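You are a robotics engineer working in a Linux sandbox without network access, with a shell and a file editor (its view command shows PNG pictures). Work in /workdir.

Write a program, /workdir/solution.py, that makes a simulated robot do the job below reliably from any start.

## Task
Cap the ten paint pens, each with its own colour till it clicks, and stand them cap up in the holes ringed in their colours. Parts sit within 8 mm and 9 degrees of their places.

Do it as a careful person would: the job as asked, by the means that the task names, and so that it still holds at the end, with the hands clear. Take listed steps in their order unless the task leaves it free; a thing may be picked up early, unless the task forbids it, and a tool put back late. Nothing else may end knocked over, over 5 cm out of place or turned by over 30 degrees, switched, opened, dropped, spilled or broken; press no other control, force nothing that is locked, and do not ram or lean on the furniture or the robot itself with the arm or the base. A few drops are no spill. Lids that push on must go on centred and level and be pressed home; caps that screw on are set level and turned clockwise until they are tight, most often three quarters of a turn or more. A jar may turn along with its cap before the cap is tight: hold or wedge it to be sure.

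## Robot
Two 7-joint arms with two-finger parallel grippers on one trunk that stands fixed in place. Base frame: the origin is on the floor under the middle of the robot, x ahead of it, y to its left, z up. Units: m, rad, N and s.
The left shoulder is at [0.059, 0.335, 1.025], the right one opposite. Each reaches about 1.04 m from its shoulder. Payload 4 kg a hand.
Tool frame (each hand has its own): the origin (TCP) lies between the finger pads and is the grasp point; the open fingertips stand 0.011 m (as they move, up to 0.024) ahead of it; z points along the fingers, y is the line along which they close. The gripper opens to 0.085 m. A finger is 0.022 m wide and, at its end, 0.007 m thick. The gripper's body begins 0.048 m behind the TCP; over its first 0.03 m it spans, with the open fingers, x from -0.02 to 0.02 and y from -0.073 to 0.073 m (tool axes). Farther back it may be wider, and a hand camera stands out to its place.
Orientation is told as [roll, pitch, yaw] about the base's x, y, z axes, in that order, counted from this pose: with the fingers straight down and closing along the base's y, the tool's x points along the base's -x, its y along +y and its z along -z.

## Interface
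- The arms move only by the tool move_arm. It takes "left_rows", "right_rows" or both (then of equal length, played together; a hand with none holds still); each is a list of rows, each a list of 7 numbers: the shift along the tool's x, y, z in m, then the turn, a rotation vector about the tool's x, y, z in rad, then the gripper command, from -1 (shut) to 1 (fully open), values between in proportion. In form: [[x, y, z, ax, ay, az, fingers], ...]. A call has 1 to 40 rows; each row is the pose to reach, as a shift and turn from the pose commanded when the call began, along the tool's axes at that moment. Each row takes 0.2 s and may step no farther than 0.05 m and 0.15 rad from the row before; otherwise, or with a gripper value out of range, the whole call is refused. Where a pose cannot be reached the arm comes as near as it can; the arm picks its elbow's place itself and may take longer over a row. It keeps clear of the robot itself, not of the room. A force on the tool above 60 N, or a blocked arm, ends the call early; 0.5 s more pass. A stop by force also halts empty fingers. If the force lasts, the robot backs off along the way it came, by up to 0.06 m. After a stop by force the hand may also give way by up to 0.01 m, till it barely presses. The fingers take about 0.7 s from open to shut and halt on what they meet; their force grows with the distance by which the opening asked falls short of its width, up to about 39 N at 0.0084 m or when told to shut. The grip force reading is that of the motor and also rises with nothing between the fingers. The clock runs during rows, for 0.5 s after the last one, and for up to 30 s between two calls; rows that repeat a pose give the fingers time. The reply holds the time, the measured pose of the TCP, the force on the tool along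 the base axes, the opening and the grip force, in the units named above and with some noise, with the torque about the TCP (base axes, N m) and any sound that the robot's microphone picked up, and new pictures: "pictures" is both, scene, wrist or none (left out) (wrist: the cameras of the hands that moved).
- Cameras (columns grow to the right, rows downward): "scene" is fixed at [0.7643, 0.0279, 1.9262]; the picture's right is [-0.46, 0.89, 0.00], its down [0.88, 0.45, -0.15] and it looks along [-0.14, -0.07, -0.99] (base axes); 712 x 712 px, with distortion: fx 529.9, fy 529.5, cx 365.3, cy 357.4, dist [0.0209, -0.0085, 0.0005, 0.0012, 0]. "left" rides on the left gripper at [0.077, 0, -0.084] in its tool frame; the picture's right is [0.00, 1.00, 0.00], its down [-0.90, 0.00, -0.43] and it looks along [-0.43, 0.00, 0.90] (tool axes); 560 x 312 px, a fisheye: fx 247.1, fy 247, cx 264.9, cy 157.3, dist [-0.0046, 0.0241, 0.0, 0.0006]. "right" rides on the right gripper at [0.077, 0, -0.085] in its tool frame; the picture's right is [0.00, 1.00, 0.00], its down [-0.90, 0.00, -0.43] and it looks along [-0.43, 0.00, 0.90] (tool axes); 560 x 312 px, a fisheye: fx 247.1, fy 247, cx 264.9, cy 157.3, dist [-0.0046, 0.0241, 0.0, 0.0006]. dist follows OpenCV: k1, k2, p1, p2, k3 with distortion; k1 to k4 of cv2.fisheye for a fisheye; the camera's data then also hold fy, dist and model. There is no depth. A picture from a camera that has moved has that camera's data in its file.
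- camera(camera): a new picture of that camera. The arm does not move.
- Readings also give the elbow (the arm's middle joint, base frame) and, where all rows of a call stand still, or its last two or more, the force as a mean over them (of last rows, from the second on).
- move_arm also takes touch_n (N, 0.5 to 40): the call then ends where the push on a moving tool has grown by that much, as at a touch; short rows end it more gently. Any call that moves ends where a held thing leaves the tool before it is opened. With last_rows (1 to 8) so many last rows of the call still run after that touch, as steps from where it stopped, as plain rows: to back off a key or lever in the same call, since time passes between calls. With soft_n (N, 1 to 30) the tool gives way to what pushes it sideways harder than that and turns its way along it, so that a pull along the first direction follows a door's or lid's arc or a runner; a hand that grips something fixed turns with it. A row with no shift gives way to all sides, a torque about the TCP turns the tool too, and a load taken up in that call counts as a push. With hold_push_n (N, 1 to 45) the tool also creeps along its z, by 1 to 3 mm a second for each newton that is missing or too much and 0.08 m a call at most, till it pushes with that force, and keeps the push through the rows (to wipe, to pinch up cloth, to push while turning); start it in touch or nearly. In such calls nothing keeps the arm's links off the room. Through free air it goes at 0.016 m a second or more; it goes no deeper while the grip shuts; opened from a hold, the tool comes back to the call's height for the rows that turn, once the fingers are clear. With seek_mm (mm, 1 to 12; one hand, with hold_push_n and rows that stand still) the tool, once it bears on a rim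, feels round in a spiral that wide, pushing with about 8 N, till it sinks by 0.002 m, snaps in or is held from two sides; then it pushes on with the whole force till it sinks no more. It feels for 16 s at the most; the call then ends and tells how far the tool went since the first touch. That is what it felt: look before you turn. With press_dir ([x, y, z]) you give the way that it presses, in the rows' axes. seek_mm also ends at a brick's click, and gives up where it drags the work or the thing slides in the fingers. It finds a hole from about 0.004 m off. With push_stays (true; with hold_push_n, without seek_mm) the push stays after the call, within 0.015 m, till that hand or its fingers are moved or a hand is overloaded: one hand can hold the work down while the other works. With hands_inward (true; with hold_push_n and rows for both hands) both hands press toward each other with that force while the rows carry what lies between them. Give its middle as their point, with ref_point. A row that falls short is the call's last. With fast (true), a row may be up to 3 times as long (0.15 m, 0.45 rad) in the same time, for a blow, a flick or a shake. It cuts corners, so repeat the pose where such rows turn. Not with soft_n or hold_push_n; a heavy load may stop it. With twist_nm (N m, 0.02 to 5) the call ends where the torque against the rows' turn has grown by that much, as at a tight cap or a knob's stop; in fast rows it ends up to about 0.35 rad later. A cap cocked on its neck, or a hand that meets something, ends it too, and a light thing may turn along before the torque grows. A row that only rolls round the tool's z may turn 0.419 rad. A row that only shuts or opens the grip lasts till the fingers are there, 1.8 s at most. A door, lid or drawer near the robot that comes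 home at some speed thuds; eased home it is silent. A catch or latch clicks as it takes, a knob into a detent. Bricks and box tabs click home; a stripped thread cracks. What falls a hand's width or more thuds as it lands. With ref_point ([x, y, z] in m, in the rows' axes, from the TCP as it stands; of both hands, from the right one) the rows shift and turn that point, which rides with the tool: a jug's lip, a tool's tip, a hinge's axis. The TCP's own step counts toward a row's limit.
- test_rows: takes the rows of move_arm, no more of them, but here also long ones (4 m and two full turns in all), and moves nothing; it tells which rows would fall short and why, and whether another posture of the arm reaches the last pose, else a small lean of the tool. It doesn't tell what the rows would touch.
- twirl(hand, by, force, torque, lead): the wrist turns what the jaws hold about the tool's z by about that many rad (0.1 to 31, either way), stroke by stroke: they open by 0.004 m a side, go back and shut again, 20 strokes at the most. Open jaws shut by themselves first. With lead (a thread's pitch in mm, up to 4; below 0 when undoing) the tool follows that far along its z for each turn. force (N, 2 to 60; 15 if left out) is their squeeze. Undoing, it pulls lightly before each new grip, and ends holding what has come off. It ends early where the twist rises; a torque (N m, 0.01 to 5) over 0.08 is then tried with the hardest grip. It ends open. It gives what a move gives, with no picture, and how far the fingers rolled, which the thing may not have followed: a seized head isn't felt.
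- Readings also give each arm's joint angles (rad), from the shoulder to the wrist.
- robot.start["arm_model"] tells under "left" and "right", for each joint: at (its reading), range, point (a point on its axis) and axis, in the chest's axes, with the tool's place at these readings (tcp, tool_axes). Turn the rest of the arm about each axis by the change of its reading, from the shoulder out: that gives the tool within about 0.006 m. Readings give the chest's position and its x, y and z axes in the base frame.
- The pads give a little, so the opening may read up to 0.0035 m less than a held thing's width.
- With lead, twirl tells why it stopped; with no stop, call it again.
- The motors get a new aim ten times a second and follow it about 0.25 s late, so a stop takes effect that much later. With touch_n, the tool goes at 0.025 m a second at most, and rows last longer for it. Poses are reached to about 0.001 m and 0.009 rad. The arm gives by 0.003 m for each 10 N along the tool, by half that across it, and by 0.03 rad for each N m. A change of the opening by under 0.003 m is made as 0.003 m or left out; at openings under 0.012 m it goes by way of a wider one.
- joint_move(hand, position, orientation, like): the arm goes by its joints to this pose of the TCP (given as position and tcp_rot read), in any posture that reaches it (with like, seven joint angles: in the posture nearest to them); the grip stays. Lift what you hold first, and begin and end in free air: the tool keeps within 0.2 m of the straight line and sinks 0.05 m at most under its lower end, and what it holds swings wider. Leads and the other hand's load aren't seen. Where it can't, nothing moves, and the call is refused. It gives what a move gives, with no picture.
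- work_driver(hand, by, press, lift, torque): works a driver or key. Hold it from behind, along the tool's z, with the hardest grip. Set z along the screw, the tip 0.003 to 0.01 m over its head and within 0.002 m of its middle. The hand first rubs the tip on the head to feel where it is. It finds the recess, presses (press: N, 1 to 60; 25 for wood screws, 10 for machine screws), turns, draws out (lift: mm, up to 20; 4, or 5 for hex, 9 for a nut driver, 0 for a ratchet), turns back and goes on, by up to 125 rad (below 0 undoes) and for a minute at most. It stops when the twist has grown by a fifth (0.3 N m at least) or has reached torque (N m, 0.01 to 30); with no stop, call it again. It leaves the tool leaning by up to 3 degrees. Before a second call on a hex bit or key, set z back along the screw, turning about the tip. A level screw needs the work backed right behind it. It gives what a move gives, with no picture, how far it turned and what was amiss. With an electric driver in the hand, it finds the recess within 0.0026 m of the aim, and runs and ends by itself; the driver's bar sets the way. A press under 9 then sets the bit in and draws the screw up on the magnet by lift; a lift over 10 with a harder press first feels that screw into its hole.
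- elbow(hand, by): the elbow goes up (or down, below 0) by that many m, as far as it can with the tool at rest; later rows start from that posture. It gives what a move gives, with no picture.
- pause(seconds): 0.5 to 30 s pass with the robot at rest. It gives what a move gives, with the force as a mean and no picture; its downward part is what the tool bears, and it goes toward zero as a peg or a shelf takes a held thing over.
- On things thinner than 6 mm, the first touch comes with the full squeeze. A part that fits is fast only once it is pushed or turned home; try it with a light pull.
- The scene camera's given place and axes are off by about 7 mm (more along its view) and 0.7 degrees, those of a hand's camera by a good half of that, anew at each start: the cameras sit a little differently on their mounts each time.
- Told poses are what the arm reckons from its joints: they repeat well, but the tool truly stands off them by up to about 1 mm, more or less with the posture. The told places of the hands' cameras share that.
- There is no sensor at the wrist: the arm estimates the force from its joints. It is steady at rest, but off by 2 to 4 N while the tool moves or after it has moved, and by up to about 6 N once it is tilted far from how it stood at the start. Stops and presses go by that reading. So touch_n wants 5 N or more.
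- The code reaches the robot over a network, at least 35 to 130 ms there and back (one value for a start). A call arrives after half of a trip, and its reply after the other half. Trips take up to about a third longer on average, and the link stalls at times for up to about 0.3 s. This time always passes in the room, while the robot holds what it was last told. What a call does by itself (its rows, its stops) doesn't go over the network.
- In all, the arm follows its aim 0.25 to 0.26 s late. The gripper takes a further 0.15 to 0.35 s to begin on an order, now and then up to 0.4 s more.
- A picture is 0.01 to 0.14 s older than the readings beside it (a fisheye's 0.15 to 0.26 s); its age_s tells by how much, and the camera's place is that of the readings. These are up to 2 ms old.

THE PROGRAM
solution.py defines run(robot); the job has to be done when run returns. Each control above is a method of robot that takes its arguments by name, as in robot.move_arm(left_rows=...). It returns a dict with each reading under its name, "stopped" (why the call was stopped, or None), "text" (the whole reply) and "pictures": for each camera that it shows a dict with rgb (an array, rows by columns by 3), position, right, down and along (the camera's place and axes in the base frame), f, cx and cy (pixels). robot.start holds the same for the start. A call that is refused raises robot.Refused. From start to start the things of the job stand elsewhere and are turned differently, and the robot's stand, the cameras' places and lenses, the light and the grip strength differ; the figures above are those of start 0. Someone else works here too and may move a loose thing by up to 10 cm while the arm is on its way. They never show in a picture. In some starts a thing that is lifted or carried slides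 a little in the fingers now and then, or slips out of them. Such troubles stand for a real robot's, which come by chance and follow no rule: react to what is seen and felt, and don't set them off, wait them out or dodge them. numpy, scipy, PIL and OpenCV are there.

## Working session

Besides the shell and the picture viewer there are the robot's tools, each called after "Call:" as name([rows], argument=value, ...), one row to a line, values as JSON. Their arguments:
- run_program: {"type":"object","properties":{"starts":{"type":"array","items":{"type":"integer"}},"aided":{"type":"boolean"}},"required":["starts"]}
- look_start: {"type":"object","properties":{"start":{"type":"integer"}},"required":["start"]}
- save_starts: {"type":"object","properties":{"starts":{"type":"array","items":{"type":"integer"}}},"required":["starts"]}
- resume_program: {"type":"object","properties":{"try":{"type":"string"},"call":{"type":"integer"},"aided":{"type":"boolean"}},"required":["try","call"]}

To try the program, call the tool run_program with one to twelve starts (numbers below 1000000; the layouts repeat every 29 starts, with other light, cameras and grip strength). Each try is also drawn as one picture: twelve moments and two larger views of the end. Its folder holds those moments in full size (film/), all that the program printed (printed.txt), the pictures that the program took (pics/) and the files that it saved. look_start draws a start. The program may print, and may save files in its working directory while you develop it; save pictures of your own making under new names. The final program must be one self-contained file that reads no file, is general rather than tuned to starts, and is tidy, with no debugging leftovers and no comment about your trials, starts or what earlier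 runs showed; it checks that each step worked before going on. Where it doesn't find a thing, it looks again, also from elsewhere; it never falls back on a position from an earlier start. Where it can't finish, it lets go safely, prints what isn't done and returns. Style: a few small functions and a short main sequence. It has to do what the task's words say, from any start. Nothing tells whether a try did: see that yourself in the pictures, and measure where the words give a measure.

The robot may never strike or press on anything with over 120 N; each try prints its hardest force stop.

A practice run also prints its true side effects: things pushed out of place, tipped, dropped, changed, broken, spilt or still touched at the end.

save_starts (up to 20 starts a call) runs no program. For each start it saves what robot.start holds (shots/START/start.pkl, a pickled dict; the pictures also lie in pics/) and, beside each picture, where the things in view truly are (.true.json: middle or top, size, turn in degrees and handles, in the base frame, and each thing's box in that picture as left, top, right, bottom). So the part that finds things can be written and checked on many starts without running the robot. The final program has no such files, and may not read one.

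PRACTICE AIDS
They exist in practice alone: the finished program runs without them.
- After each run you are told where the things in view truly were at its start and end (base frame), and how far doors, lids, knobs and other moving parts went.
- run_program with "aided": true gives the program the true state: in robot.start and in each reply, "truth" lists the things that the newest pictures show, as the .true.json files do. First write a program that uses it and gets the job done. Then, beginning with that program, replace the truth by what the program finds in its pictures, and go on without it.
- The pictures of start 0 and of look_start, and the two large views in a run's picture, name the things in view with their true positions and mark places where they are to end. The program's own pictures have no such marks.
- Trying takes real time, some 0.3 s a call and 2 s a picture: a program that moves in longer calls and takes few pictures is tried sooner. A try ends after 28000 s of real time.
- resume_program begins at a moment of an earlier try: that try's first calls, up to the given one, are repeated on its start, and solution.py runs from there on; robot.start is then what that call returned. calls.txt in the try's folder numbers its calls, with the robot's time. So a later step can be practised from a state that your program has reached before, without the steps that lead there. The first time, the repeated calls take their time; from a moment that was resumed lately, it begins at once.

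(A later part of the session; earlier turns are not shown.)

```bash
cd /workdir && cat mk.sh && wc -l src/*.py && cat src/a_geo.py src/b_see.py
```

```text
cd /workdir; cat src/*.py > sol.py; cat sol.py dbg.py $1 > solution.py; python3 -c "import solution"
  141 src/a_geo.py
  209 src/b_see.py
  252 src/c_hand.py
  220 src/d_table.py
  208 src/e_plan.py
  306 src/f_job.py
   27 src/g_run.py
 1363 total
"""Caps ten paint pens and stands each in the hole ringed in its colour.

A pose is a 4x4 matrix in the base frame. A pen's x axis points to its nib, a cap's to its closed end.
"""
import contextlib
import copy
import itertools
from dataclasses import dataclass, replace

import cv2
import numpy as np
from numpy.linalg import inv, norm
from scipy.optimize import least_squares
from scipy.spatial.transform import Rotation

TABLE_Z, TRAY_FLOOR, RACK_HEIGHT, STAND_HEIGHT, HOLE_DEPTH = 0.760, 0.006, 0.021, 0.042, 0.032
PEN_R, PEN_HALF, CAP_R, CAP_HALF, CAP_SEAT = 0.0075, 0.064, 0.0085, 0.020, 0.0507
TRAY_HALF, STAND_HALF = np.array([0.090, 0.130]), np.array([0.128, 0.047])
PEGS = [(-0.064, 0.068), (0, 0.068), (0.064, 0.068), (-0.032, 0.1035), (0.032, 0.1035)]
UPPER_ARM, FOREARM, WRIST = 0.421, 0.314, 0.310
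CAMERA = np.array([0.077, 0, -0.084])
SAFE_Z, REST_JOINTS = 1.05, (0, 0.6, 0, 0.8, 0, 1.7, 0)

PAINTS = {'red': (175, 38, 46), 'orange': (205, 75, 44), 'yellow': (200, 162, 24), 'green': (56, 132, 42),
          'teal': (32, 125, 100), 'blue': (40, 70, 142), 'purple': (66, 41, 86), 'pink': (190, 74, 95),
          'brown': (76, 49, 41), 'black': (40, 40, 40)}
GROUNDS = {'cloth': (46, 48, 57), 'wood': (150, 122, 86), 'pale wood': (160, 140, 115), 'dark wood': (75, 55, 34),
           'mat': (100, 152, 112), 'white': (190, 185, 176)}
SHEENS = [('black', (32, 26, 19)), ('brown', (46, 28, 20)), ('brown', (88, 70, 67))]  # mirroring wood or a lamp
HOLES = {colour: np.array([0.046 * (i % 5) - (0.0805 if i < 5 else 0.1035), 0.023 if i < 5 else -0.023, 0])
         for i, colour in enumerate(PAINTS)}

rng = np.random.default_rng(0)


# ---------------------------------------------------------------- geometry

def place(shift=(0, 0, 0), turn=(0, 0, 0)):
    """Poses (one or many) from shifts and rotation vectors."""
    shift, turn = np.broadcast_arrays(np.asarray(shift, float), np.asarray(turn, float))
    pose = np.tile(np.eye(4), shift.shape[:-1] + (1, 1))
    pose[..., :3, :3], pose[..., :3, 3] = Rotation.from_rotvec(turn.copy()).as_matrix(), shift
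    return pose


def shift(x=0.0, y=0.0, z=0.0):
    return place(np.stack(np.broadcast_arrays(x, y, z), -1))


def turn(axis, degrees):
    return place(turn=np.radians(degrees)[..., None] * np.eye(3)['xyz'.index(axis)])


def steps(pose):
    """The shift and rotation vector of poses, side by side."""
    return np.concatenate([pose[..., :3, 3], Rotation.from_matrix(pose[..., :3, :3]).as_rotvec()], -1)


def offset(pose, others, metres, radians):
    """How far other poses lie from a pose, in units of the given shift and turn."""
    return norm(steps(inv(pose) @ others) / np.repeat((metres, radians), 3), axis=-1)


def apply(pose, points):
    return points @ np.swapaxes(pose[..., :3, :3], -1, -2) + pose[..., None, :3, 3]


def unit(v):
    return v / (norm(v, axis=-1, keepdims=True) + 1e-12)


def corners(low, high):
    return np.array(list(itertools.product(*zip(low, high))))


def rod(*rings):
    """Points round a body on the x axis, given as (x, radius) pairs."""
    angle = np.linspace(0, 2 * np.pi, 24, endpoint=False)
    return np.vstack([np.c_[np.full(24, x), r * np.cos(angle), r * np.sin(angle)] for x, r in rings])


def beads(start, end, radius):
    """A row of balls (x, y, z, radius) from start to end."""
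    count = int(norm(np.subtract(end, start)) / max(0.6 * radius, 0.003)) + 2
    return np.c_[np.linspace(start, end, count), np.full(count, radius)]


def border(half, z, radius):
    x, y = half - radius
    loop = [(x, y, z), (x, -y, z), (-x, -y, z), (-x, y, z), (x, y, z)]
    return np.vstack([beads(a, b, radius) for a, b in zip(loop, loop[1:])])


@dataclass(eq=False)
class Thing:
    kind: str
    colour: str = ''
    pose: np.ndarray = None
    misses: tuple = ()

    def __str__(self):
        return ' '.join(filter(None, ('the', self.colour, self.kind)))

    def parts(self, label_up=False):
        """Convex pieces of the thing: the colours that each shows, and points that span it."""
        paint, white = (self.colour,), ('white',)
        barrel, cap = rod((-PEN_HALF, PEN_R), (0.032, PEN_R)), rod((-CAP_HALF, CAP_R), (CAP_HALF, CAP_R))
        bands = [rod((-PEN_HALF, PEN_R), (-0.053, PEN_R)), rod((0.019, PEN_R), (0.032, PEN_R))] if label_up else [barrel]
        body = [*((paint, band) for band in bands), (paint + white, barrel)]
        if self.kind == 'cap':
            return [(paint, cap)]
        if self.kind == 'pen':
            return [*body, (white, rod((0.032, 0.0066), (0.044, 0.0066), (0.055, 0.003))), (paint, rod((0.055, 0.0025), (PEN_HALF, 0.001)))]
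        if self.kind == 'capped pen':
            return [*body, (paint, cap + (CAP_SEAT, 0, 0))]
        if self.kind == 'tray':
            return [(('wood', 'pale wood', 'dark wood'), corners((*-TRAY_HALF, 0), (*TRAY_HALF, 0.0095)))]
        return [((colour,), rod((0, 0.0183))[:, ::-1] + at) for colour, at in HOLES.items()]

    def pieces(self):
        """Convex pieces that cover the thing where it is."""
        if self.kind == 'stand':
            return [apply(self.pose, corners((*-STAND_HALF, -STAND_HEIGHT), (*STAND_HALF, 0)))]
        return [apply(self.pose, points) for _, points in self.parts()]

    def balls(self):
        """Balls that fill the thing where it is."""
        if self.kind == 'cap':
            balls = beads((-0.0135, 0, 0), (0.0135, 0, 0), CAP_R)
        elif self.kind == 'tray':
            outward = np.sign(self.pose[1, 3])
            pegs = [beads((x, y * outward, 0.008), (x, y * outward, 0.0175), 0.0045) for x, y in PEGS]
            racks = [beads((x, -0.12 * outward, 0.016), (x, 0.038 * outward, 0.016), 0.003) for x in (-0.051, 0.019)]
            balls = np.vstack([border(TRAY_HALF, 0.008, 0.002), *pegs, *racks])
        elif self.kind == 'stand':
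            balls = np.vstack([border(STAND_HALF + 0.002, -0.007, 0.009), border(STAND_HALF + 0.002, -0.024, 0.009),
                               border(STAND_HALF, -0.021, 0.021), border(STAND_HALF - 0.015, -0.021, 0.021)])
        else:
            balls = beads((-0.058, 0, 0), (0.054 if self.kind == 'pen' else 0.065, 0, 0), PEN_R)
        return np.c_[apply(self.pose, balls[:, :3]), balls[:, 3]]


# ---------------------------------------------------------------- seeing

def cloth_tint(tone):
    """How the tint of each pixel differs from the table cloth's, and whether it is about as dark."""
    tint = cv2.blur(tone, (5, 5)) - np.log(np.add(GROUNDS['cloth'], 12, dtype=np.float32))
    shade = tint.mean(-1, keepdims=True)
    return tint - shade, np.abs(shade[..., 0]) < 0.55


def white_balance(rgb):
    """Gains that give the table cloth its usual tint."""
    tint, dark = cloth_tint(np.log(rgb.astype(np.float32) + 12))
    cast = np.zeros(3)
    for reach in (0.10, 0.065, 0.04, 0.04):
        near = tint[dark & (norm(tint - cast, axis=-1) < reach)]
        cast = near.mean(0) if len(near) else cast
    return np.exp(-1.25 * cast).astype(np.float32)


def even_light(tone):
    """Takes out the slow drift of tint across a picture, as the cloth shows it."""
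    tint, dark = cloth_tint(tone)
    cast = 0
    for reach in (0.07, 0.04):
        cloth = (dark & (norm(tint - cast, axis=-1) < reach)).astype(np.float32)
        cast = cv2.blur(tint * cloth[..., None], (71, 71)) / (cv2.blur(cloth, (71, 71))[..., None] + 0.02)
    return tone - cast


def colour_shares(tone):
    """For each known colour, how likely each pixel is to show it, allowing for shade, gloss and grain."""
    odds = dict.fromkeys([*PAINTS, *GROUNDS], 0)
    for name, rgb in [*PAINTS.items(), *GROUNDS.items(), *SHEENS]:
        gloss = 8 if name in PAINTS else 0
        mean = np.add(rgb, 12.0 + gloss)
        shade, shine = 0.33 * np.array(rgb) / mean, (3 + 1.5 * gloss) / mean
        spread = np.outer(shade, shade) + np.outer(shine, shine) + np.diag((1.5 / mean) ** 2 + 0.028 ** 2)
        whiten = np.linalg.cholesky(inv(spread)).astype(np.float32)
        miss = (((tone - np.log(mean).astype(np.float32)) @ whiten) ** 2).sum(-1)
        odds[name] += np.linalg.det(whiten) * (1 if name in PAINTS else 2) * (1 + miss / 8) ** -5.5
    total = sum(odds.values()) + 0.15
    shares = {name: (value / total).astype(np.float32) for name, value in odds.items()}
    sides = shares['cloth'], 1 - shares['cloth'] - shares['black'] - shares['brown']
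    for name in ('black', 'brown'):  # the blurred edge between cloth and anything brighter looks like these
        shares[name] *= 1 - np.minimum(*(cv2.dilate(side, np.ones((5, 5))) for side in sides))
    return shares


def outline(points, eye, spacing):
    """Evenly spaced points on a convex piece's outline as seen from eye, with their outward normals."""
    middle = points.mean(0)
    ahead = unit(middle - eye)
    across = np.linalg.svd(ahead[None])[2][1:]
    flat = (points - eye) @ across.T / ((points - eye) @ ahead)[:, None] * norm(middle - eye)
    hull = cv2.convexHull(flat.astype(np.float32) * 1000, returnPoints=False)[:, 0]
    hull = np.r_[hull, hull[0]]
    way = np.r_[0, np.cumsum(norm(np.diff(flat[hull], axis=0), axis=1))]
    stops = np.linspace(0, way[-1], int(np.clip(way[-1] / spacing, 10, 90)), endpoint=False)
    edge = np.column_stack([np.interp(stops, way, axis) for axis in points[hull].T])
    normal = unit(np.cross(np.roll(edge, -1, 0) - np.roll(edge, 1, 0), edge - eye))
    return edge, normal * np.sign((normal * (edge - middle)).sum())


class View:
    """One picture from a hand's fisheye camera. depth tells how far one can see at each pixel, given the blockers."""

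    def __init__(self, picture, hand, blockers=()):
        self.picture, self.hand = picture, hand
        self.told = place(picture['position'])
        self.told[:3, :3] = np.column_stack([picture[axis] for axis in ('right', 'down', 'along')])
        self.rgb = cv2.GaussianBlur(picture['rgb'].astype(np.float32), (0, 0), 0.6) * hand.gain
        self.shares = colour_shares(even_light(np.log(self.rgb + 12)))
        rows, columns = np.indices(self.rgb.shape[:2])
        self.depth = np.float32(9) * (np.hypot(columns - picture['cx'], rows - picture['cy']) < 1.1 * picture['f'])
        for points in blockers:
            covered = self.cover([points])
            self.depth[covered] = self.depth[covered].clip(max=self.distance(points.mean(0)) - 0.015)

    @property
    def pose(self):
        return self.told @ self.hand.mount

    def pixels(self, points, pose=None):
        pic = self.picture
        local = apply(inv(self.pose if pose is None else pose), points)
        off_axis = norm(local[..., :2], axis=-1) + 1e-9
        angle = np.arctan2(off_axis, local[..., 2])
        bent = angle * np.polyval([*pic['dist'][::-1], 1], angle ** 2)
        return local[..., :2] * (bent / off_axis)[..., None] * (pic['f'], pic['fy']) + (pic['cx'], pic['cy'])

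    def distance(self, points):
        return norm(points - self.pose[:3, 3], axis=-1)

    def sample(self, image, points, method=cv2.INTER_LINEAR):
        return cv2.remap(image, self.pixels(points).astype(np.float32), None, method)

    def shows(self, points):
        return self.sample(self.depth, points, cv2.INTER_NEAREST) > self.distance(points)

    def share(self, looks):
        """How likely each pixel is to show one of these colours, with thin glints filled in."""
        return cv2.morphologyEx(sum(self.shares[name] for name in looks), cv2.MORPH_CLOSE, np.ones((7, 7)))

    def cover(self, pieces, margin=0):
        """The pixels that convex pieces cover."""
        covered = np.zeros(self.depth.shape, np.uint8)
        for points in pieces:
            if apply(inv(self.pose), points)[:, 2].min() > 0.005:
                cv2.fillPoly(covered, [np.round(self.pixels(outline(points, self.pose[:3, 3], 0.002)[0])).astype(np.int32)], 1)
        return cv2.dilate(covered, None, iterations=margin) > 0

    def without(self, pieces, margin=0):
        """The same view with the pixels left out that convex pieces cover."""
        view = copy.copy(self)
        view.depth = self.depth * ~self.cover(pieces, margin)
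        return view


def maximise(merit, spread, rounds=10, count=100):
    """Cross-entropy search round zero; returns the best trial."""
    best, mean, scatter = np.zeros(len(spread)), np.zeros(len(spread)), np.eye(len(spread))
    for _ in range(rounds):
        trials = np.vstack([best, mean, rng.multivariate_normal(mean, scatter, count)])
        elite = trials[np.argsort(-merit(trials * spread))[:count // 7]]
        scatter = 0.2 * scatter + 0.4 * np.cov(elite.T) + 0.3 * (elite - mean).T @ (elite - mean) / len(elite)
        best, mean = elite[0], elite.mean(0)
    return best * spread


def grounds_round(looks):
    """The colours that surround a thing of these colours where it lies on the table."""
    return [name for name in GROUNDS if name not in (*looks, 'white')]


def marks_of(parts, pose, view, lying):
    """For each part in sight: layers to read, probes across its outline, their weight and whether it is all paint."""
    eye = (inv(pose) @ view.pose[:, 3])[:3]
    for looks, points in parts:
        edge, normal = outline(points, eye, 0.003)
        pixel = normal * norm(edge - eye, axis=1, keepdims=True) / view.picture['f']
        probes = edge + np.array([-3.0, -1.0, 1.0, 3.0, 6.0])[:, None, None] * pixel
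        seen = view.shows(apply(pose, probes[:4])).all(0)
        if seen.any():
            clutter = (1 - view.share(grounds_round(looks))) * (view.depth > 1) if lying else 0 * view.depth
            layers = np.dstack([np.where(view.depth > 0, view.share(looks), np.nan), clutter, np.sqrt(view.rgb)])
            yield view, layers, probes[:, seen], max(norm(eye), 0.2) ** -4, 'white' not in looks


def fit(parts, guess, views, spread, stiffness=0.005, lying=False):
    """Moves a thing from its guessed pose till its outlines meet the colour edges in the views.

    spread gives the expected error along and about the thing's axes. Returns the pose and the match, 0 to 1;
    a thing that is lying matches less amid clutter, and any thing less where little of it shows.
    """
    marks = [mark for view in views for mark in marks_of(parts, guess, view, lying)]
    if not marks:
        return guess, 0.0
    weights, painted = np.repeat([mark[3:] for mark in marks], [mark[2].shape[1] for mark in marks], 0).T
    weights = weights / max(weights.sum(), 20 * weights.max())

    def read(moves):
        poses = guess @ place(moves[:, :3], moves[:, 3:])
        found = [view.sample(layers, apply(poses, probes.reshape(-1, 3))).reshape(len(poses), 5, -1, 5) for view, layers, probes, *_ in marks]
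        deep, inner, outer, far, beyond = np.concatenate(found, 2).swapaxes(0, 1)
        wide, fine = np.nan_to_num((deep - far)[..., 0]), np.nan_to_num((inner - outer)[..., 0])
        sharp = np.tanh(norm((inner - outer)[..., 2:], axis=-1) / 5)
        return 0.6 * wide + 0.4 * fine + sharp * wide.clip(0), wide * (1 - 0.7 * beyond[..., 1])

    spread = np.asarray(spread, float) + 1e-9
    move = maximise(lambda m: read(m)[0] @ weights - stiffness * ((m / spread) ** 2).sum(1), spread)
    shown = read(move[None])[1][0] * weights
    whole, paint = shown.sum(), shown @ painted * weights.sum() / (weights @ painted + 1e-9)
    return guess @ place(move[:3], move[3:]), np.sqrt(max(whole, 0) * max(paint, 0))


def from_above(views, looks, xs, ys, height):
    """A map of how much a level plane shows these colours; the nearest views count most."""
    grid = np.stack(np.meshgrid(xs, ys, [height], indexing='ij'), -1)[:, :, 0]
    weights = [view.shows(grid) / view.distance(grid) ** 4 for view in views]
    return sum(w * view.sample(view.share(looks), grid) for view, w in zip(views, weights)) / (sum(weights) + 1)


def front_edge(views):
    """The x at which the table cloth begins."""
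    xs = np.arange(0.34, 0.72, 0.003)
    cloth = from_above(views, ('cloth',), xs, np.arange(-0.55, 0.55, 0.005), TABLE_Z).mean(1)
    return xs[8 + np.convolve(cloth, np.repeat((1, -1), 8), 'valid').argmax()]


def scan(parts, views, height, low, high, yaws, count=3, cell=0.003):
    """The likeliest level poses of a thing at this height, with its middle between low and high."""
    shapes = [(looks, *outline(points, np.array([0, 0, 10.0]), 0.009)) for looks, points in parts]
    pad = int(max(norm(edge, axis=1).max() for _, edge, _ in shapes) / cell) + 5
    xs, ys = (np.arange(a - pad * cell, b + pad * cell, cell) for a, b in zip(low, high))
    maps = {looks: [from_above(views, names, xs, ys, height) for names in (looks, grounds_round(looks))] for looks, _ in parts}
    rows, columns = len(xs) - 2 * pad, len(ys) - 2 * pad
    scores = np.zeros((len(yaws), rows, columns), np.float32)
    for (score, yaw), (looks, edge, normal) in itertools.product(zip(scores, yaws), shapes):
        for shown, offset in zip(maps[looks], (-0.004, 0.007)):
            for i, j, _ in np.round(apply(turn('z', yaw), edge + offset * normal) / cell).astype(int) + pad:
                score += shown[i:i + rows, j:j + columns]
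    poses = []
    for _ in range(count):
        k, i, j = np.unravel_index(scores.argmax(), scores.shape)
        poses.append(shift(xs[i + pad], ys[j + pad], height) @ turn('z', yaws[k]))
        scores[:, max(i - 8, 0):i + 9, max(j - 8, 0):j + 9] = -np.inf
    return poses
```

```bash
cd /workdir && cat src/c_hand.py src/d_table.py
```

```text
# ---------------------------------------------------------------- the arms

class Setback(Exception):
    """A step did not work out; what is known of the things is up to date, so it can be tried anew."""


class Hindrance(Setback):
    """A setback that trying anew will not mend: the loads have to be laid down, and other pens go first."""


def fingertip(width):
    return 0.0245 - 0.0135 * (width / 0.085) ** 2


def hand_boxes(width, inner=None):
    """Boxes (low, high) that make up the +y half of a hand; inner takes in what the pads sweep as they shut."""
    gap, tip = width / 2, fingertip(width)
    return np.array([[(-0.011, inner or gap, tip - 0.010), (0.011, gap + 0.007, tip)],
                     [(-0.011, inner or gap, tip - 0.042), (0.011, gap + 0.013, tip - 0.007)],
                     [(-0.018, gap, -0.048), (0.018, gap + 0.034, tip - 0.042)],
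                     [(-0.020, -0.020, -0.100), (0.020, max(0.065, gap + 0.03), -0.045)],
                     [(-0.056, -0.020, -0.140), (0.040, 0.040, -0.080)],
                     [(0.040, -0.017, -0.125), (0.099, 0.018, -0.080)],
                     [(-0.080, -0.020, -0.330), (0.046, 0.046, -0.140)]])


def clearance(poses, boxes, balls):
    """For each tool pose, the least gap between the boxes, mirrored in y, and balls given as x, y, z, radius."""
    local = apply(inv(poses), balls[:, :3]).astype(np.float32)
    x, y, z = local[..., 0], np.abs(local[..., 1]), local[..., 2]
    least = np.full(len(poses), 1.0)
    for low, high in boxes.astype(np.float32):
        dx, dy, dz = (np.maximum(a - v, v - b) for a, b, v in zip(low, high, (x, y, z)))
        gaps = np.sqrt(dx.clip(0) ** 2 + dy.clip(0) ** 2 + dz.clip(0) ** 2) + np.maximum(np.maximum(dx, dy), dz).clip(max=0)
        least = np.minimum(least, (gaps - balls[:, 3]).min(1, initial=1.0))
    return least


def box_corners(boxes):
    return [corners(*box) * (1, side, 1) for box in boxes for side in (1, -1)]


def over(value, limit, scale):
    return (np.maximum(value - limit, 0) / scale) ** 2


def aim(target, distance, heading=0, tilt=0, twist=0):
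    """A tool pose that points at target, tilted from straight down toward heading, the camera on the far side."""
    return place(target) @ turn('z', heading) @ turn('y', -tilt) @ turn('x', 180) @ turn('z', twist) @ shift(z=-distance)


class Hand:
    """One arm with its gripper and camera. hold is its load's pose in the tool frame; shunned are poses that led to a setback."""

    def __init__(self, name, start):
        self.name, self.side = name, 1 if name == 'left' else -1
        self.shoulder = start['chest position'] + np.array(start['arm_model'][name]['point'][1]) @ start['chest axes']
        self.gain = white_balance(start['pictures'][name]['rgb'])
        self.mount, self.opening, self.load, self.hold, self.shunned = np.eye(4), 0.03, None, None, []
        self.read(start)

    def read(self, reply):
        self.pose = place(reply[self.name + '_position'], Rotation.from_euler('xyz', reply[self.name + '_tcp_rot']).as_rotvec())
        self.pose = self.pose @ turn('y', 180)
        self.width, self.joints, self.elbow = (reply[f'{self.name}_{key}'] for key in ('grip_width', 'joint angles', 'elbow'))
        if self.load:
            self.load.pose = self.pose @ self.hold

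    def take(self, thing, pose):
        """Notes that the fingers hold a thing in about this pose."""
        self.load, self.hold = thing, centred(inv(self.pose) @ pose)
        thing.pose = self.pose @ self.hold

    def station(self):
        """Where along its load the fingers hold it."""
        return (inv(self.hold) @ shift(z=TIP - 0.009))[0, 3]

    def posture(self, poses):
        """With the elbow up: the stretch from shoulder to wrist, the wrist's bend, its downward share and its roll."""
        x, z = poses[..., :3, 0], poses[..., :3, 2]
        wrist = poses[..., :3, 3] - WRIST * z - self.shoulder
        stretch, outward = norm(wrist, axis=-1), unit(wrist * (1, 1, 0))
        at_wrist = np.arccos(((stretch ** 2 + FOREARM ** 2 - UPPER_ARM ** 2) / (2 * stretch * FOREARM)).clip(-1, 1))
        slope = np.arcsin(wrist[..., 2] / stretch) - at_wrist
        ahead = (z * outward).sum(-1)
        bend = np.arccos((ahead * np.cos(slope) + z[..., 2] * np.sin(slope)).clip(-1, 1))
        droop = ahead * np.sin(slope) - z[..., 2] * np.cos(slope)
        level = outward - (ahead / (1.001 - z[..., 2]))[..., None] * (z - (0, 0, 1))
        roll = np.arctan2((np.cross(level, x) * z).sum(-1), (level * x).sum(-1)) - 0.8 * np.cross(outward, z)[..., 2]
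        return stretch, bend, droop, (roll * self.side + np.pi) % (2 * np.pi) - np.pi

    def strain(self, poses):
        """0 for easy poses, about 2 at the edge of the arm's range and far more beyond it."""
        stretch, bend, droop, roll = self.posture(poses)
        return (over(stretch, 0.66, 0.05) + over(stretch, 0.72, 0.003) + over(-stretch, -0.38, 0.05)
                + over(bend, 1.5, 0.3) + over(bend, 1.85, 0.03) + over(-droop, -0.4, 0.2)
                + over(np.abs(roll), 1.2, 1.2) + over(np.abs(roll), 2.6, 0.08)
                + sum(3 * np.exp(-offset(pose, poses, 0.15, 0.4) ** 2) for pose in self.shunned))

    def elbow_sags(self):
        sideways = unit(np.cross(self.pose[:3, 3] - WRIST * self.pose[:3, 2] - self.shoulder, (0, 0, 1)))
        return abs((self.elbow - self.shoulder) @ sideways) > 0.1

    def raised(self, pose, height):
        """The pose lifted to a height, and drawn in where it would then be out of reach."""
        if height <= pose[2, 3]:
            return pose
        pose = shift(z=height - pose[2, 3]) @ pose
        wrist = pose[:3, 3] - WRIST * pose[:3, 2] - self.shoulder
        excess = norm(wrist[:2]) - np.sqrt(max(0.71 ** 2 - wrist[2] ** 2, 0))
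        return place(-max(excess, 0) * unit(wrist * (1, 1, 0))) @ pose

    def legs(self, goals):
        """For each goal in turn, the poses a row apart that lead there, rolling the way the last joint can."""
        legs, last_joint = [], self.joints[6]
        for start, goal in zip([self.pose, *goals], goals):
            change = inv(start) @ goal
            swing = unit(np.cross((0, 0, 1), change[:3, 2])) * np.arccos(change[2, 2].clip(-1, 1))
            twist = steps(place(turn=-swing) @ change)[5]
            if abs(twist) + norm(swing) > 0.3:
                wanted = (self.posture(goal)[3] - last_joint) * self.side
                twist += 2 * np.pi * np.round((wanted - twist) / (2 * np.pi))
            last_joint += twist * self.side
            count = int(max(norm(change[:3, 3]) / 0.048, np.hypot(norm(swing), twist) / 0.145)) + 1
            part = np.arange(1, count + 1)[:, None] / count
            legs.append(start @ place(part * change[:3, 3], part * swing) @ place(turn=part * (0, 0, twist)))
        return legs

    def boxes(self):
        return hand_boxes(max(self.width, self.opening))

    def pieces(self):
        return [apply(self.pose, points) for points in box_corners(hand_boxes(self.width))]

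    def balls(self, pose=np.eye(4), loaded=False):
        """Balls along the edges of the hand, and through its load if asked, were the hand at this pose."""
        edges = [np.linspace(points[k], points[k + 1], 5) for points in box_corners(self.boxes()) for k in (0, 2, 4, 6)]
        balls = np.c_[apply(pose, np.vstack(edges)), np.full(5 * len(edges), 0.001)]
        return np.vstack([balls, replace(self.load, pose=pose @ self.hold).balls()]) if loaded and self.load else balls


def in_step(routes):
    """The poses of each hand, row by row, such that all hands begin each leg of their routes together."""
    legs = {hand: hand.legs(goals) for hand, goals in routes.items()}
    counts = np.max([[len(leg) for leg in way] for way in legs.values()], 0)
    return {hand: np.concatenate([leg[np.arange(count).clip(max=len(leg) - 1)] for leg, count in zip(way, counts)])
            for hand, way in legs.items()}


def as_rows(hand, moves):
    """The argument that has a hand make these shifts and turns."""
    return {hand.name + '_rows': np.c_[moves, np.full(len(moves), hand.opening / 0.0425 - 1)].tolist()}


def unwrapped(moves):
    """The same moves, with rotation vectors that go on past half a turn instead of flipping."""
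    moves = moves.copy()
    for last, vector in zip(moves[:, 3:], moves[1:, 3:]):
        vector[:] = min(vector, vector - 2 * np.pi * unit(vector), key=lambda option: norm(option - last))
    return moves


def crowding(routes):
    """0 where the hands and their loads keep well clear of each other along their routes."""
    paths = in_step(routes)
    return sum(over(-clearance(inv(paths[a]) @ paths[b], b.boxes(), a.balls(loaded=True)), -0.03, 0.01).sum()
               for a, b in itertools.permutations(paths))


class Rig:
    """Both arms; every move keeps the hands' readings up to date."""

    def __init__(self, robot):
        self.robot = robot
        self.hands = [Hand(name, robot.start) for name in ('left', 'right')]

    def other(self, hand):
        return self.hands[hand is self.hands[0]]

    def holder(self, thing):
        return next((hand for hand in self.hands if hand.load is thing), None)

    def call(self, control, **arguments):
        try:
            reply = control(**arguments)
        except self.robot.Refused as refusal:
            raise Setback(f'a move was refused: {refusal}') from None
        for hand in self.hands:
            hand.read(reply)
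        for hand in self.hands:
            if hand.load and hand.width < 0.009:
                lost, hand.load = hand.load, None
                lost.pose = None
                raise Setback(f'{lost} slipped from the {hand.name} hand')
        return reply

    def move(self, routes, settle=0, **options):
        """Moves each given hand through its list of poses, then rests for settle rows."""
        paths = in_step(routes)
        length, origins = max(map(len, paths.values())) + settle, {hand: hand.pose for hand in routes}
        for first in range(0, length, 40):
            for hand, path in paths.items():
                poses = path[np.arange(first, min(first + 40, length)).clip(max=len(path) - 1)]
                options.update(as_rows(hand, steps(inv(origins[hand]) @ poses)))
                origins[hand] = poses[-1]
            reply = self.call(self.robot.move_arm, **options)
            if reply['stopped']:
                break
        return reply

    def go(self, routes, settle=2):
        """A move through free air, which has to arrive."""
        stopped = self.move(routes, settle)['stopped']
        for hand, route in routes.items():
            if stopped or offset(hand.pose, route[-1], 0.006, 0.05) > 1:
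                hand.shunned.append(route[-1])
                raise Setback(f'the {hand.name} hand did not get to its goal ({stopped or "out of reach"})')

    def falling_short(self, routes):
        """The hands that could not follow their routes."""
        rows = {}
        for hand, path in in_step(routes).items():
            rows.update(as_rows(hand, unwrapped(steps(inv(hand.pose) @ path))[::-len(path) // 40][::-1]))
        try:
            verdict = self.robot.test_rows(**rows)['text']
        except self.robot.Refused:  # too long a way to be tested
            return []
        return [hand for hand in routes if f'{hand.name} hand would fall short' in verdict]

    def lift_elbows(self):
        for hand in self.hands:
            if hand.elbow_sags():
                self.call(self.robot.elbow, hand=hand.name, by=0.3)

    def unwind(self):
        """Takes the arms by their joints into the posture of rest, where the robot finds a way; the tools stay."""
        for hand in self.hands:
            with contextlib.suppress(self.robot.Refused):
                hand.read(self.robot.joint_move(hand=hand.name, position=hand.pose[:3, 3].tolist(),
                                                orientation=[0, 0, np.pi], like=list(REST_JOINTS)))

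    def fingers(self, hand, opening):
        hand.opening = opening
        self.move({hand: [hand.pose]})

    def pieces(self):
        return [piece for hand in self.hands for piece in hand.pieces()]

    def look(self, *hands):
        return [View(self.robot.camera(camera=hand.name)['pictures'][hand.name], hand, self.pieces()) for hand in hands]


# ---------------------------------------------------------------- the table

class Table:
    """What is known of the things. A thing's pose is None while it is lost."""

    def __init__(self, edge):
        self.edge = edge
        self.stand, self.trays = Thing('stand'), [Thing('tray'), Thing('tray')]
        self.pens = {colour: Thing('pen', colour) for colour in PAINTS}
        self.caps = {colour: Thing('cap', colour) for colour in PAINTS}
        self.stood = []

    def things(self, but=()):
        every = [self.stand, *self.trays, *self.pens.values(), *self.caps.values()]
        return [thing for thing in every if thing.pose is not None and thing not in but]

    def balls(self, but=()):
        return np.vstack([np.zeros((0, 4))] + [thing.balls() for thing in self.things(but)])

    def floor(self, point):
        """The height of what lies under a point."""
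        tops = [(tray, TRAY_HALF, TRAY_FLOOR) for tray in self.trays] + [(self.stand, STAND_HALF, STAND_HEIGHT)]
        return TABLE_Z + max([0] + [height for thing, half, height in tops if thing.pose is not None
                                    and (np.abs((inv(thing.pose) @ (*point[:3], 1))[:2]) < half).all()])

    def resting(self, pose, height):
        """The pose moved up or down to this height over what lies under it."""
        return shift(z=self.floor(pose[:3, 3]) + height - pose[2, 3]) @ pose

    def settled(self, pose, upright=False):
        """The nearest pose in which a rod lies on what is under it, or a cap stands there."""
        level = place(pose[:3, 3]) @ turn('z', np.degrees(np.arctan2(pose[1, 0], pose[0, 0])))
        return self.resting(level, CAP_HALF) @ turn('y', -90) if upright else self.resting(level, CAP_R)

    def holes(self):
        return apply(self.stand.pose, np.array(list(HOLES.values())))

    def seat(self, colour):
        """The pose of a pen that stands in its hole."""
        return self.stand.pose @ place(HOLES[colour]) @ shift(z=PEN_HALF - HOLE_DEPTH) @ turn('y', -90)

    def strip(self, margin=0.0):
        """The low and high corner of the stretch of cloth along the table's front where the work lies."""
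        return np.array([self.edge - min(margin, 0.005), -0.62 - margin]), np.array([self.edge + 0.29 + margin, 0.62 + margin])

    def guesses(self, thing, views, low, high):
        """Poses between low and high in which the thing may rest."""
        if thing.kind == 'stand':
            return scan(thing.parts(), views, TABLE_Z + STAND_HEIGHT, low, high, np.arange(0, 360, 4), 1)
        if thing.kind == 'tray':
            return scan(thing.parts(), views, TABLE_Z, low, high, np.arange(-40, 41, 4), 1)
        if thing.kind == 'cap':
            end = [((thing.colour,), rod((0, CAP_R))[:, ::-1])]
            lying = scan(thing.parts(), views, TABLE_Z + 0.011, low, high, np.arange(0, 180, 15), 4)
            standing = scan(end, views, TABLE_Z + 0.036, low, high, [0], 3)
            return [self.settled(pose) for pose in lying] + [self.settled(pose, upright=True) for pose in standing]
        return [self.resting(pose, RACK_HEIGHT - TRAY_FLOOR if self.floor(pose[:3, 3]) == TABLE_Z + TRAY_FLOOR else CAP_R)
                for pose in scan(thing.parts(), views, TABLE_Z + 0.018, low, high, np.arange(0, 360, 6), 3)]

    def unhidden(self, thing, views, height=TABLE_Z):
        """The views without what might be mistaken for a thing at this height."""
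        hiders = [pen for pen in self.pens.values() if pen.colour in self.stood or (thing.kind, thing.colour) == ('cap', pen.colour)]
        if thing is not self.stand and height < TABLE_Z + STAND_HEIGHT:
            hiders.append(self.stand)
        pieces = [piece for other in hiders if other.pose is not None for piece in other.pieces()]
        return [view.without(pieces, 1) for view in views]

    def put(self, thing, pose):
        thing.pose = pose
        if thing is self.stand and pose is not None:
            for colour in self.stood:
                self.pens[colour].pose = self.seat(colour)

    def lose(self, thing, reason):
        """Notes that a thing is not where it was thought to be."""
        thing.misses, thing.pose = (*thing.misses, thing.pose[:2, 3]), None
        return Setback(f'{thing} {reason}')

    def doubt(self, thing, pose):
        """What speaks against a find at this pose: the clutter behind the strip, earlier misses, a ring or another thing there."""
        doubt = 0.12 * (pose[0, 3] > self.strip()[1][0]) + 0.08 * sum(norm(pose[:2, 3] - miss) < 0.02 for miss in thing.misses)
        if thing.colour:
            others, own = self.balls(but=[thing, self.stand, *self.trays]), replace(thing, pose=pose).balls()
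            doubt += 0.3 * (norm(others[:, None, :3] - own[:, :3], axis=2) < 0.008).any()
            if self.stand.pose is not None:
                doubt += 0.2 * (norm(pose[:2, 3] - self.seat(thing.colour)[:2, 3]) < 0.018)
        return doubt

    def fallen(self, thing, views, low, high):
        """Poses with their match in which a thing may have come to rest on other things or on the stand."""
        searches = [(TABLE_Z + height, low, high) for height in (0.012, 0.03)]
        if self.stand.pose is not None:
            searches.append((TABLE_Z + STAND_HEIGHT + CAP_R, self.stand.pose[:2, 3] - 0.13, self.stand.pose[:2, 3] + 0.13))
        for height, *area in searches:
            shown = self.unhidden(thing, views, height)
            for guess in scan(thing.parts(), shown, height, *area, np.arange(0, 360, 15 if thing.kind == 'cap' else 6)):
                if height < TABLE_Z + STAND_HEIGHT:
                    pose, match = tumble(thing, tumble(thing, guess, shown, 0.004)[0], shown, 0.002)
                    yield pose, match - 0.03
                elif self.floor(guess[:3, 3]) == TABLE_Z + STAND_HEIGHT:
                    yield slide(thing, slide(thing, guess, shown, 0.004)[0], shown, 0.0015)

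    def find(self, thing, views, low, high, lost=False):
        """Looks for a thing between low and high; sets its pose, or None."""
        shown = self.unhidden(thing, views)
        finds = [slide(thing, guess, shown, 0.004) for guess in self.guesses(thing, shown, low, high)]
        if thing.pose is not None:
            pose, match = slide(thing, thing.pose, self.unhidden(thing, views, thing.pose[2, 3]), 0.004)
            finds.append((pose, match + 0.08))
        if lost:
            finds += self.fallen(thing, views, low, high)
        pose = max(finds, key=lambda find: find[1] - 2 * self.doubt(thing, find[0]))[0]
        shown, upright = self.unhidden(thing, views, pose[2, 3]), abs(pose[2, 0]) > 0.85
        pose, match = slide(thing, self.settled(pose, upright) if upright else pose, shown, 0.0015)
        if thing.colour and not upright and (propped := tumble(thing, pose, shown, 0.003))[1] > match + (0.03 if lost else 0.1):
            pose, match = propped
        self.put(thing, pose if match - self.doubt(thing, pose) > 0.42 else None)

    def recheck(self, thing, views):
        """Confirms and refines a thing's pose from close by."""
        views = self.unhidden(thing, views, thing.pose[2, 3])
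        pose, match = slide(thing, slide(thing, thing.pose, views, 0.004)[0], views, 0.0015)
        if match - self.doubt(thing, pose) < 0.3:
            raise self.lose(thing, 'is not where it was')
        self.put(thing, pose)

    def refresh(self, thing, views, but):
        """Brings a thing and its neighbours up to date."""
        for other in self.things(but=[thing, *but]):
            gap = norm(other.balls()[:, :3] - thing.pose[:3, 3], axis=1).min()
            if other.kind in ('cap', 'tray') and gap < 0.05:
                pose, match = slide(other, other.pose, views, 0.0015)
                other.pose = pose if match > 0.5 else other.pose
            elif other is self.stand and gap < 0.15:
                holes_in_view = sum(view.shows(self.holes()[None]).sum() for view in views)
                if holes_in_view > 3 and slide(other, other.pose, self.unhidden(other, views), 0.002)[1] < 0.15:
                    raise self.lose(other, 'has been moved')
        self.recheck(thing, views)

    def find_all(self, views, but=(), margin=0.0):
        self.find(self.stand, views, *self.strip())
        for tray, side in zip(self.trays, (1, -1)):
            self.find(tray, views, (self.edge + 0.04, 0.3 * side - 0.25), (self.edge + 0.27, 0.3 * side + 0.25))
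        for thing in [*self.pens.values(), *self.caps.values()]:
            if thing not in but and thing.colour not in self.stood:
                lost = margin > 0 and thing.pose is None
                self.find(thing, views, *self.strip(margin * lost), lost)


def fit_lying(thing, guess, views, spread):
    """Fits a thing on the table; a pen may have rolled its label to the top."""
    pose, match = fit(thing.parts(), guess, views, spread, 0.002, lying=True)
    if 'pen' in thing.kind and match < 0.55:
        return max((pose, match), fit(thing.parts(label_up=True), guess, views, spread, 0.002, lying=True), key=lambda found: found[1])
    return pose, match


def slide(thing, guess, views, error):
    """Fits a thing that rests on a level surface, where it can only shift and swivel."""
    up, size = np.abs(guess[2, :3]) > 0.7, {'cap': 0.03, 'stand': 0.2, 'tray': 0.2}.get(thing.kind, 0.1)
    return fit_lying(thing, guess, views, np.r_[error * ~up, error / size * up * (0, 1, 1)])


def tumble(thing, guess, views, error):
    """Fits a cap or pen that may be propped up on something."""
    size = 0.03 if thing.kind == 'cap' else 0.1
    return fit_lying(thing, guess, views, error * np.array([1, 1, 2, 0, 2.5 / size, 1 / size]))


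def fit_held(hand, views):
    """Fits a hand's load, which most likely sits as it did, but may have slid or swivelled between the pads.

    Returns its pose and the match.
    """
    load, pads = hand.load, hand.pose @ shift(z=TIP - 0.01)
    parts, points = load.parts(), np.vstack([points for _, points in load.parts()])
    best = fit(parts, load.pose, views, (0.0015, 0.0005, 0.0015, 0, 0.025, 0.005), 0.01)
    for angle, depth in itertools.product((0, -10, 10, -22, 22, -36, 36), (0, -0.012, 0.012)):
        if (abs(angle) <= 10 and not depth) or best[1] < 0.4:
            guess = pads @ shift(z=depth) @ turn('y', angle) @ inv(pads) @ load.pose
            pose, _ = fit(parts, guess, views, (0.005, 0.0003, 0.005, 0, 0.06, 0.003))
            pose, match = fit(parts, pose, views, (0.001, 0.0005, 0.001, 0, 0.02, 0.005))
            slid = norm(apply(pose - load.pose, points), axis=1).mean()
            best = max(best, (pose, match - min(8 * slid, 0.06)), key=lambda found: found[1])
    return best


def ring_sightings(view, stand):
    """Where the view shows the middles of the stand's rings: pairs of a place on the stand and a pixel."""
    guess = scan(stand.parts(), [view], stand.pose[2, 3], stand.pose[:2, 3] - 0.03, stand.pose[:2, 3] + 0.03,
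                 np.degrees(steps(stand.pose)[5]) + np.arange(-4, 5, 2), 1)[0]
    pose = fit(stand.parts(), guess, [view], (0.003, 0.003, 0.003, 0.01, 0.01, 0.02))[0]
    for (looks, points), hole in zip(stand.parts(), HOLES.values()):
        if view.shows(apply(pose, (points - hole) * 1.3 + hole)[None]).all():
            ring, match = fit([(looks, points - hole)], pose @ place(hole), [view], (0.001, 0.001, 0, 0, 0, 0))
            if match > 0.5:
                yield hole, view.pixels(ring[None, :3, 3])[0]


def solve_mounts(hands, views, stand):
    """Corrects where the cameras sit on the hands, so that all views agree on the stand; tells whether they do."""
    sightings = [(view, *map(np.array, zip(*seen))) for view in views if (seen := list(ring_sightings(view, stand)))]
    if any(sum(len(holes) for view, holes, _ in sightings if view.hand is hand) < 12 for hand in hands):
        return False
    level = place((*stand.pose[:2, 3], TABLE_Z + STAND_HEIGHT), (0, 0, steps(stand.pose)[5]))
    expected = np.array([(1, 1, 0.0015, 0.01, 0.01, 1)] + [(0.004,) * 3 + (0.007,) * 3] * 2).ravel()

    def misses(x):
        moved, *mounts = place(*np.split(x.reshape(3, 6), 2, axis=1))
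        return np.concatenate([(view.pixels(apply(level @ moved, holes), view.told @ mounts[hands.index(view.hand)]) - pixels).ravel()
                               for view, holes, pixels in sightings] + [0.5 * x / expected])

    best = least_squares(misses, np.zeros(18), x_scale=0.01, loss='soft_l1', f_scale=0.5)
    if best.fun[:-18].std() > 0.8:
        return False
    moved, hands[0].mount, hands[1].mount = place(*np.split(best.x.reshape(3, 6), 2, axis=1))
    stand.pose = level @ moved
    return True
```

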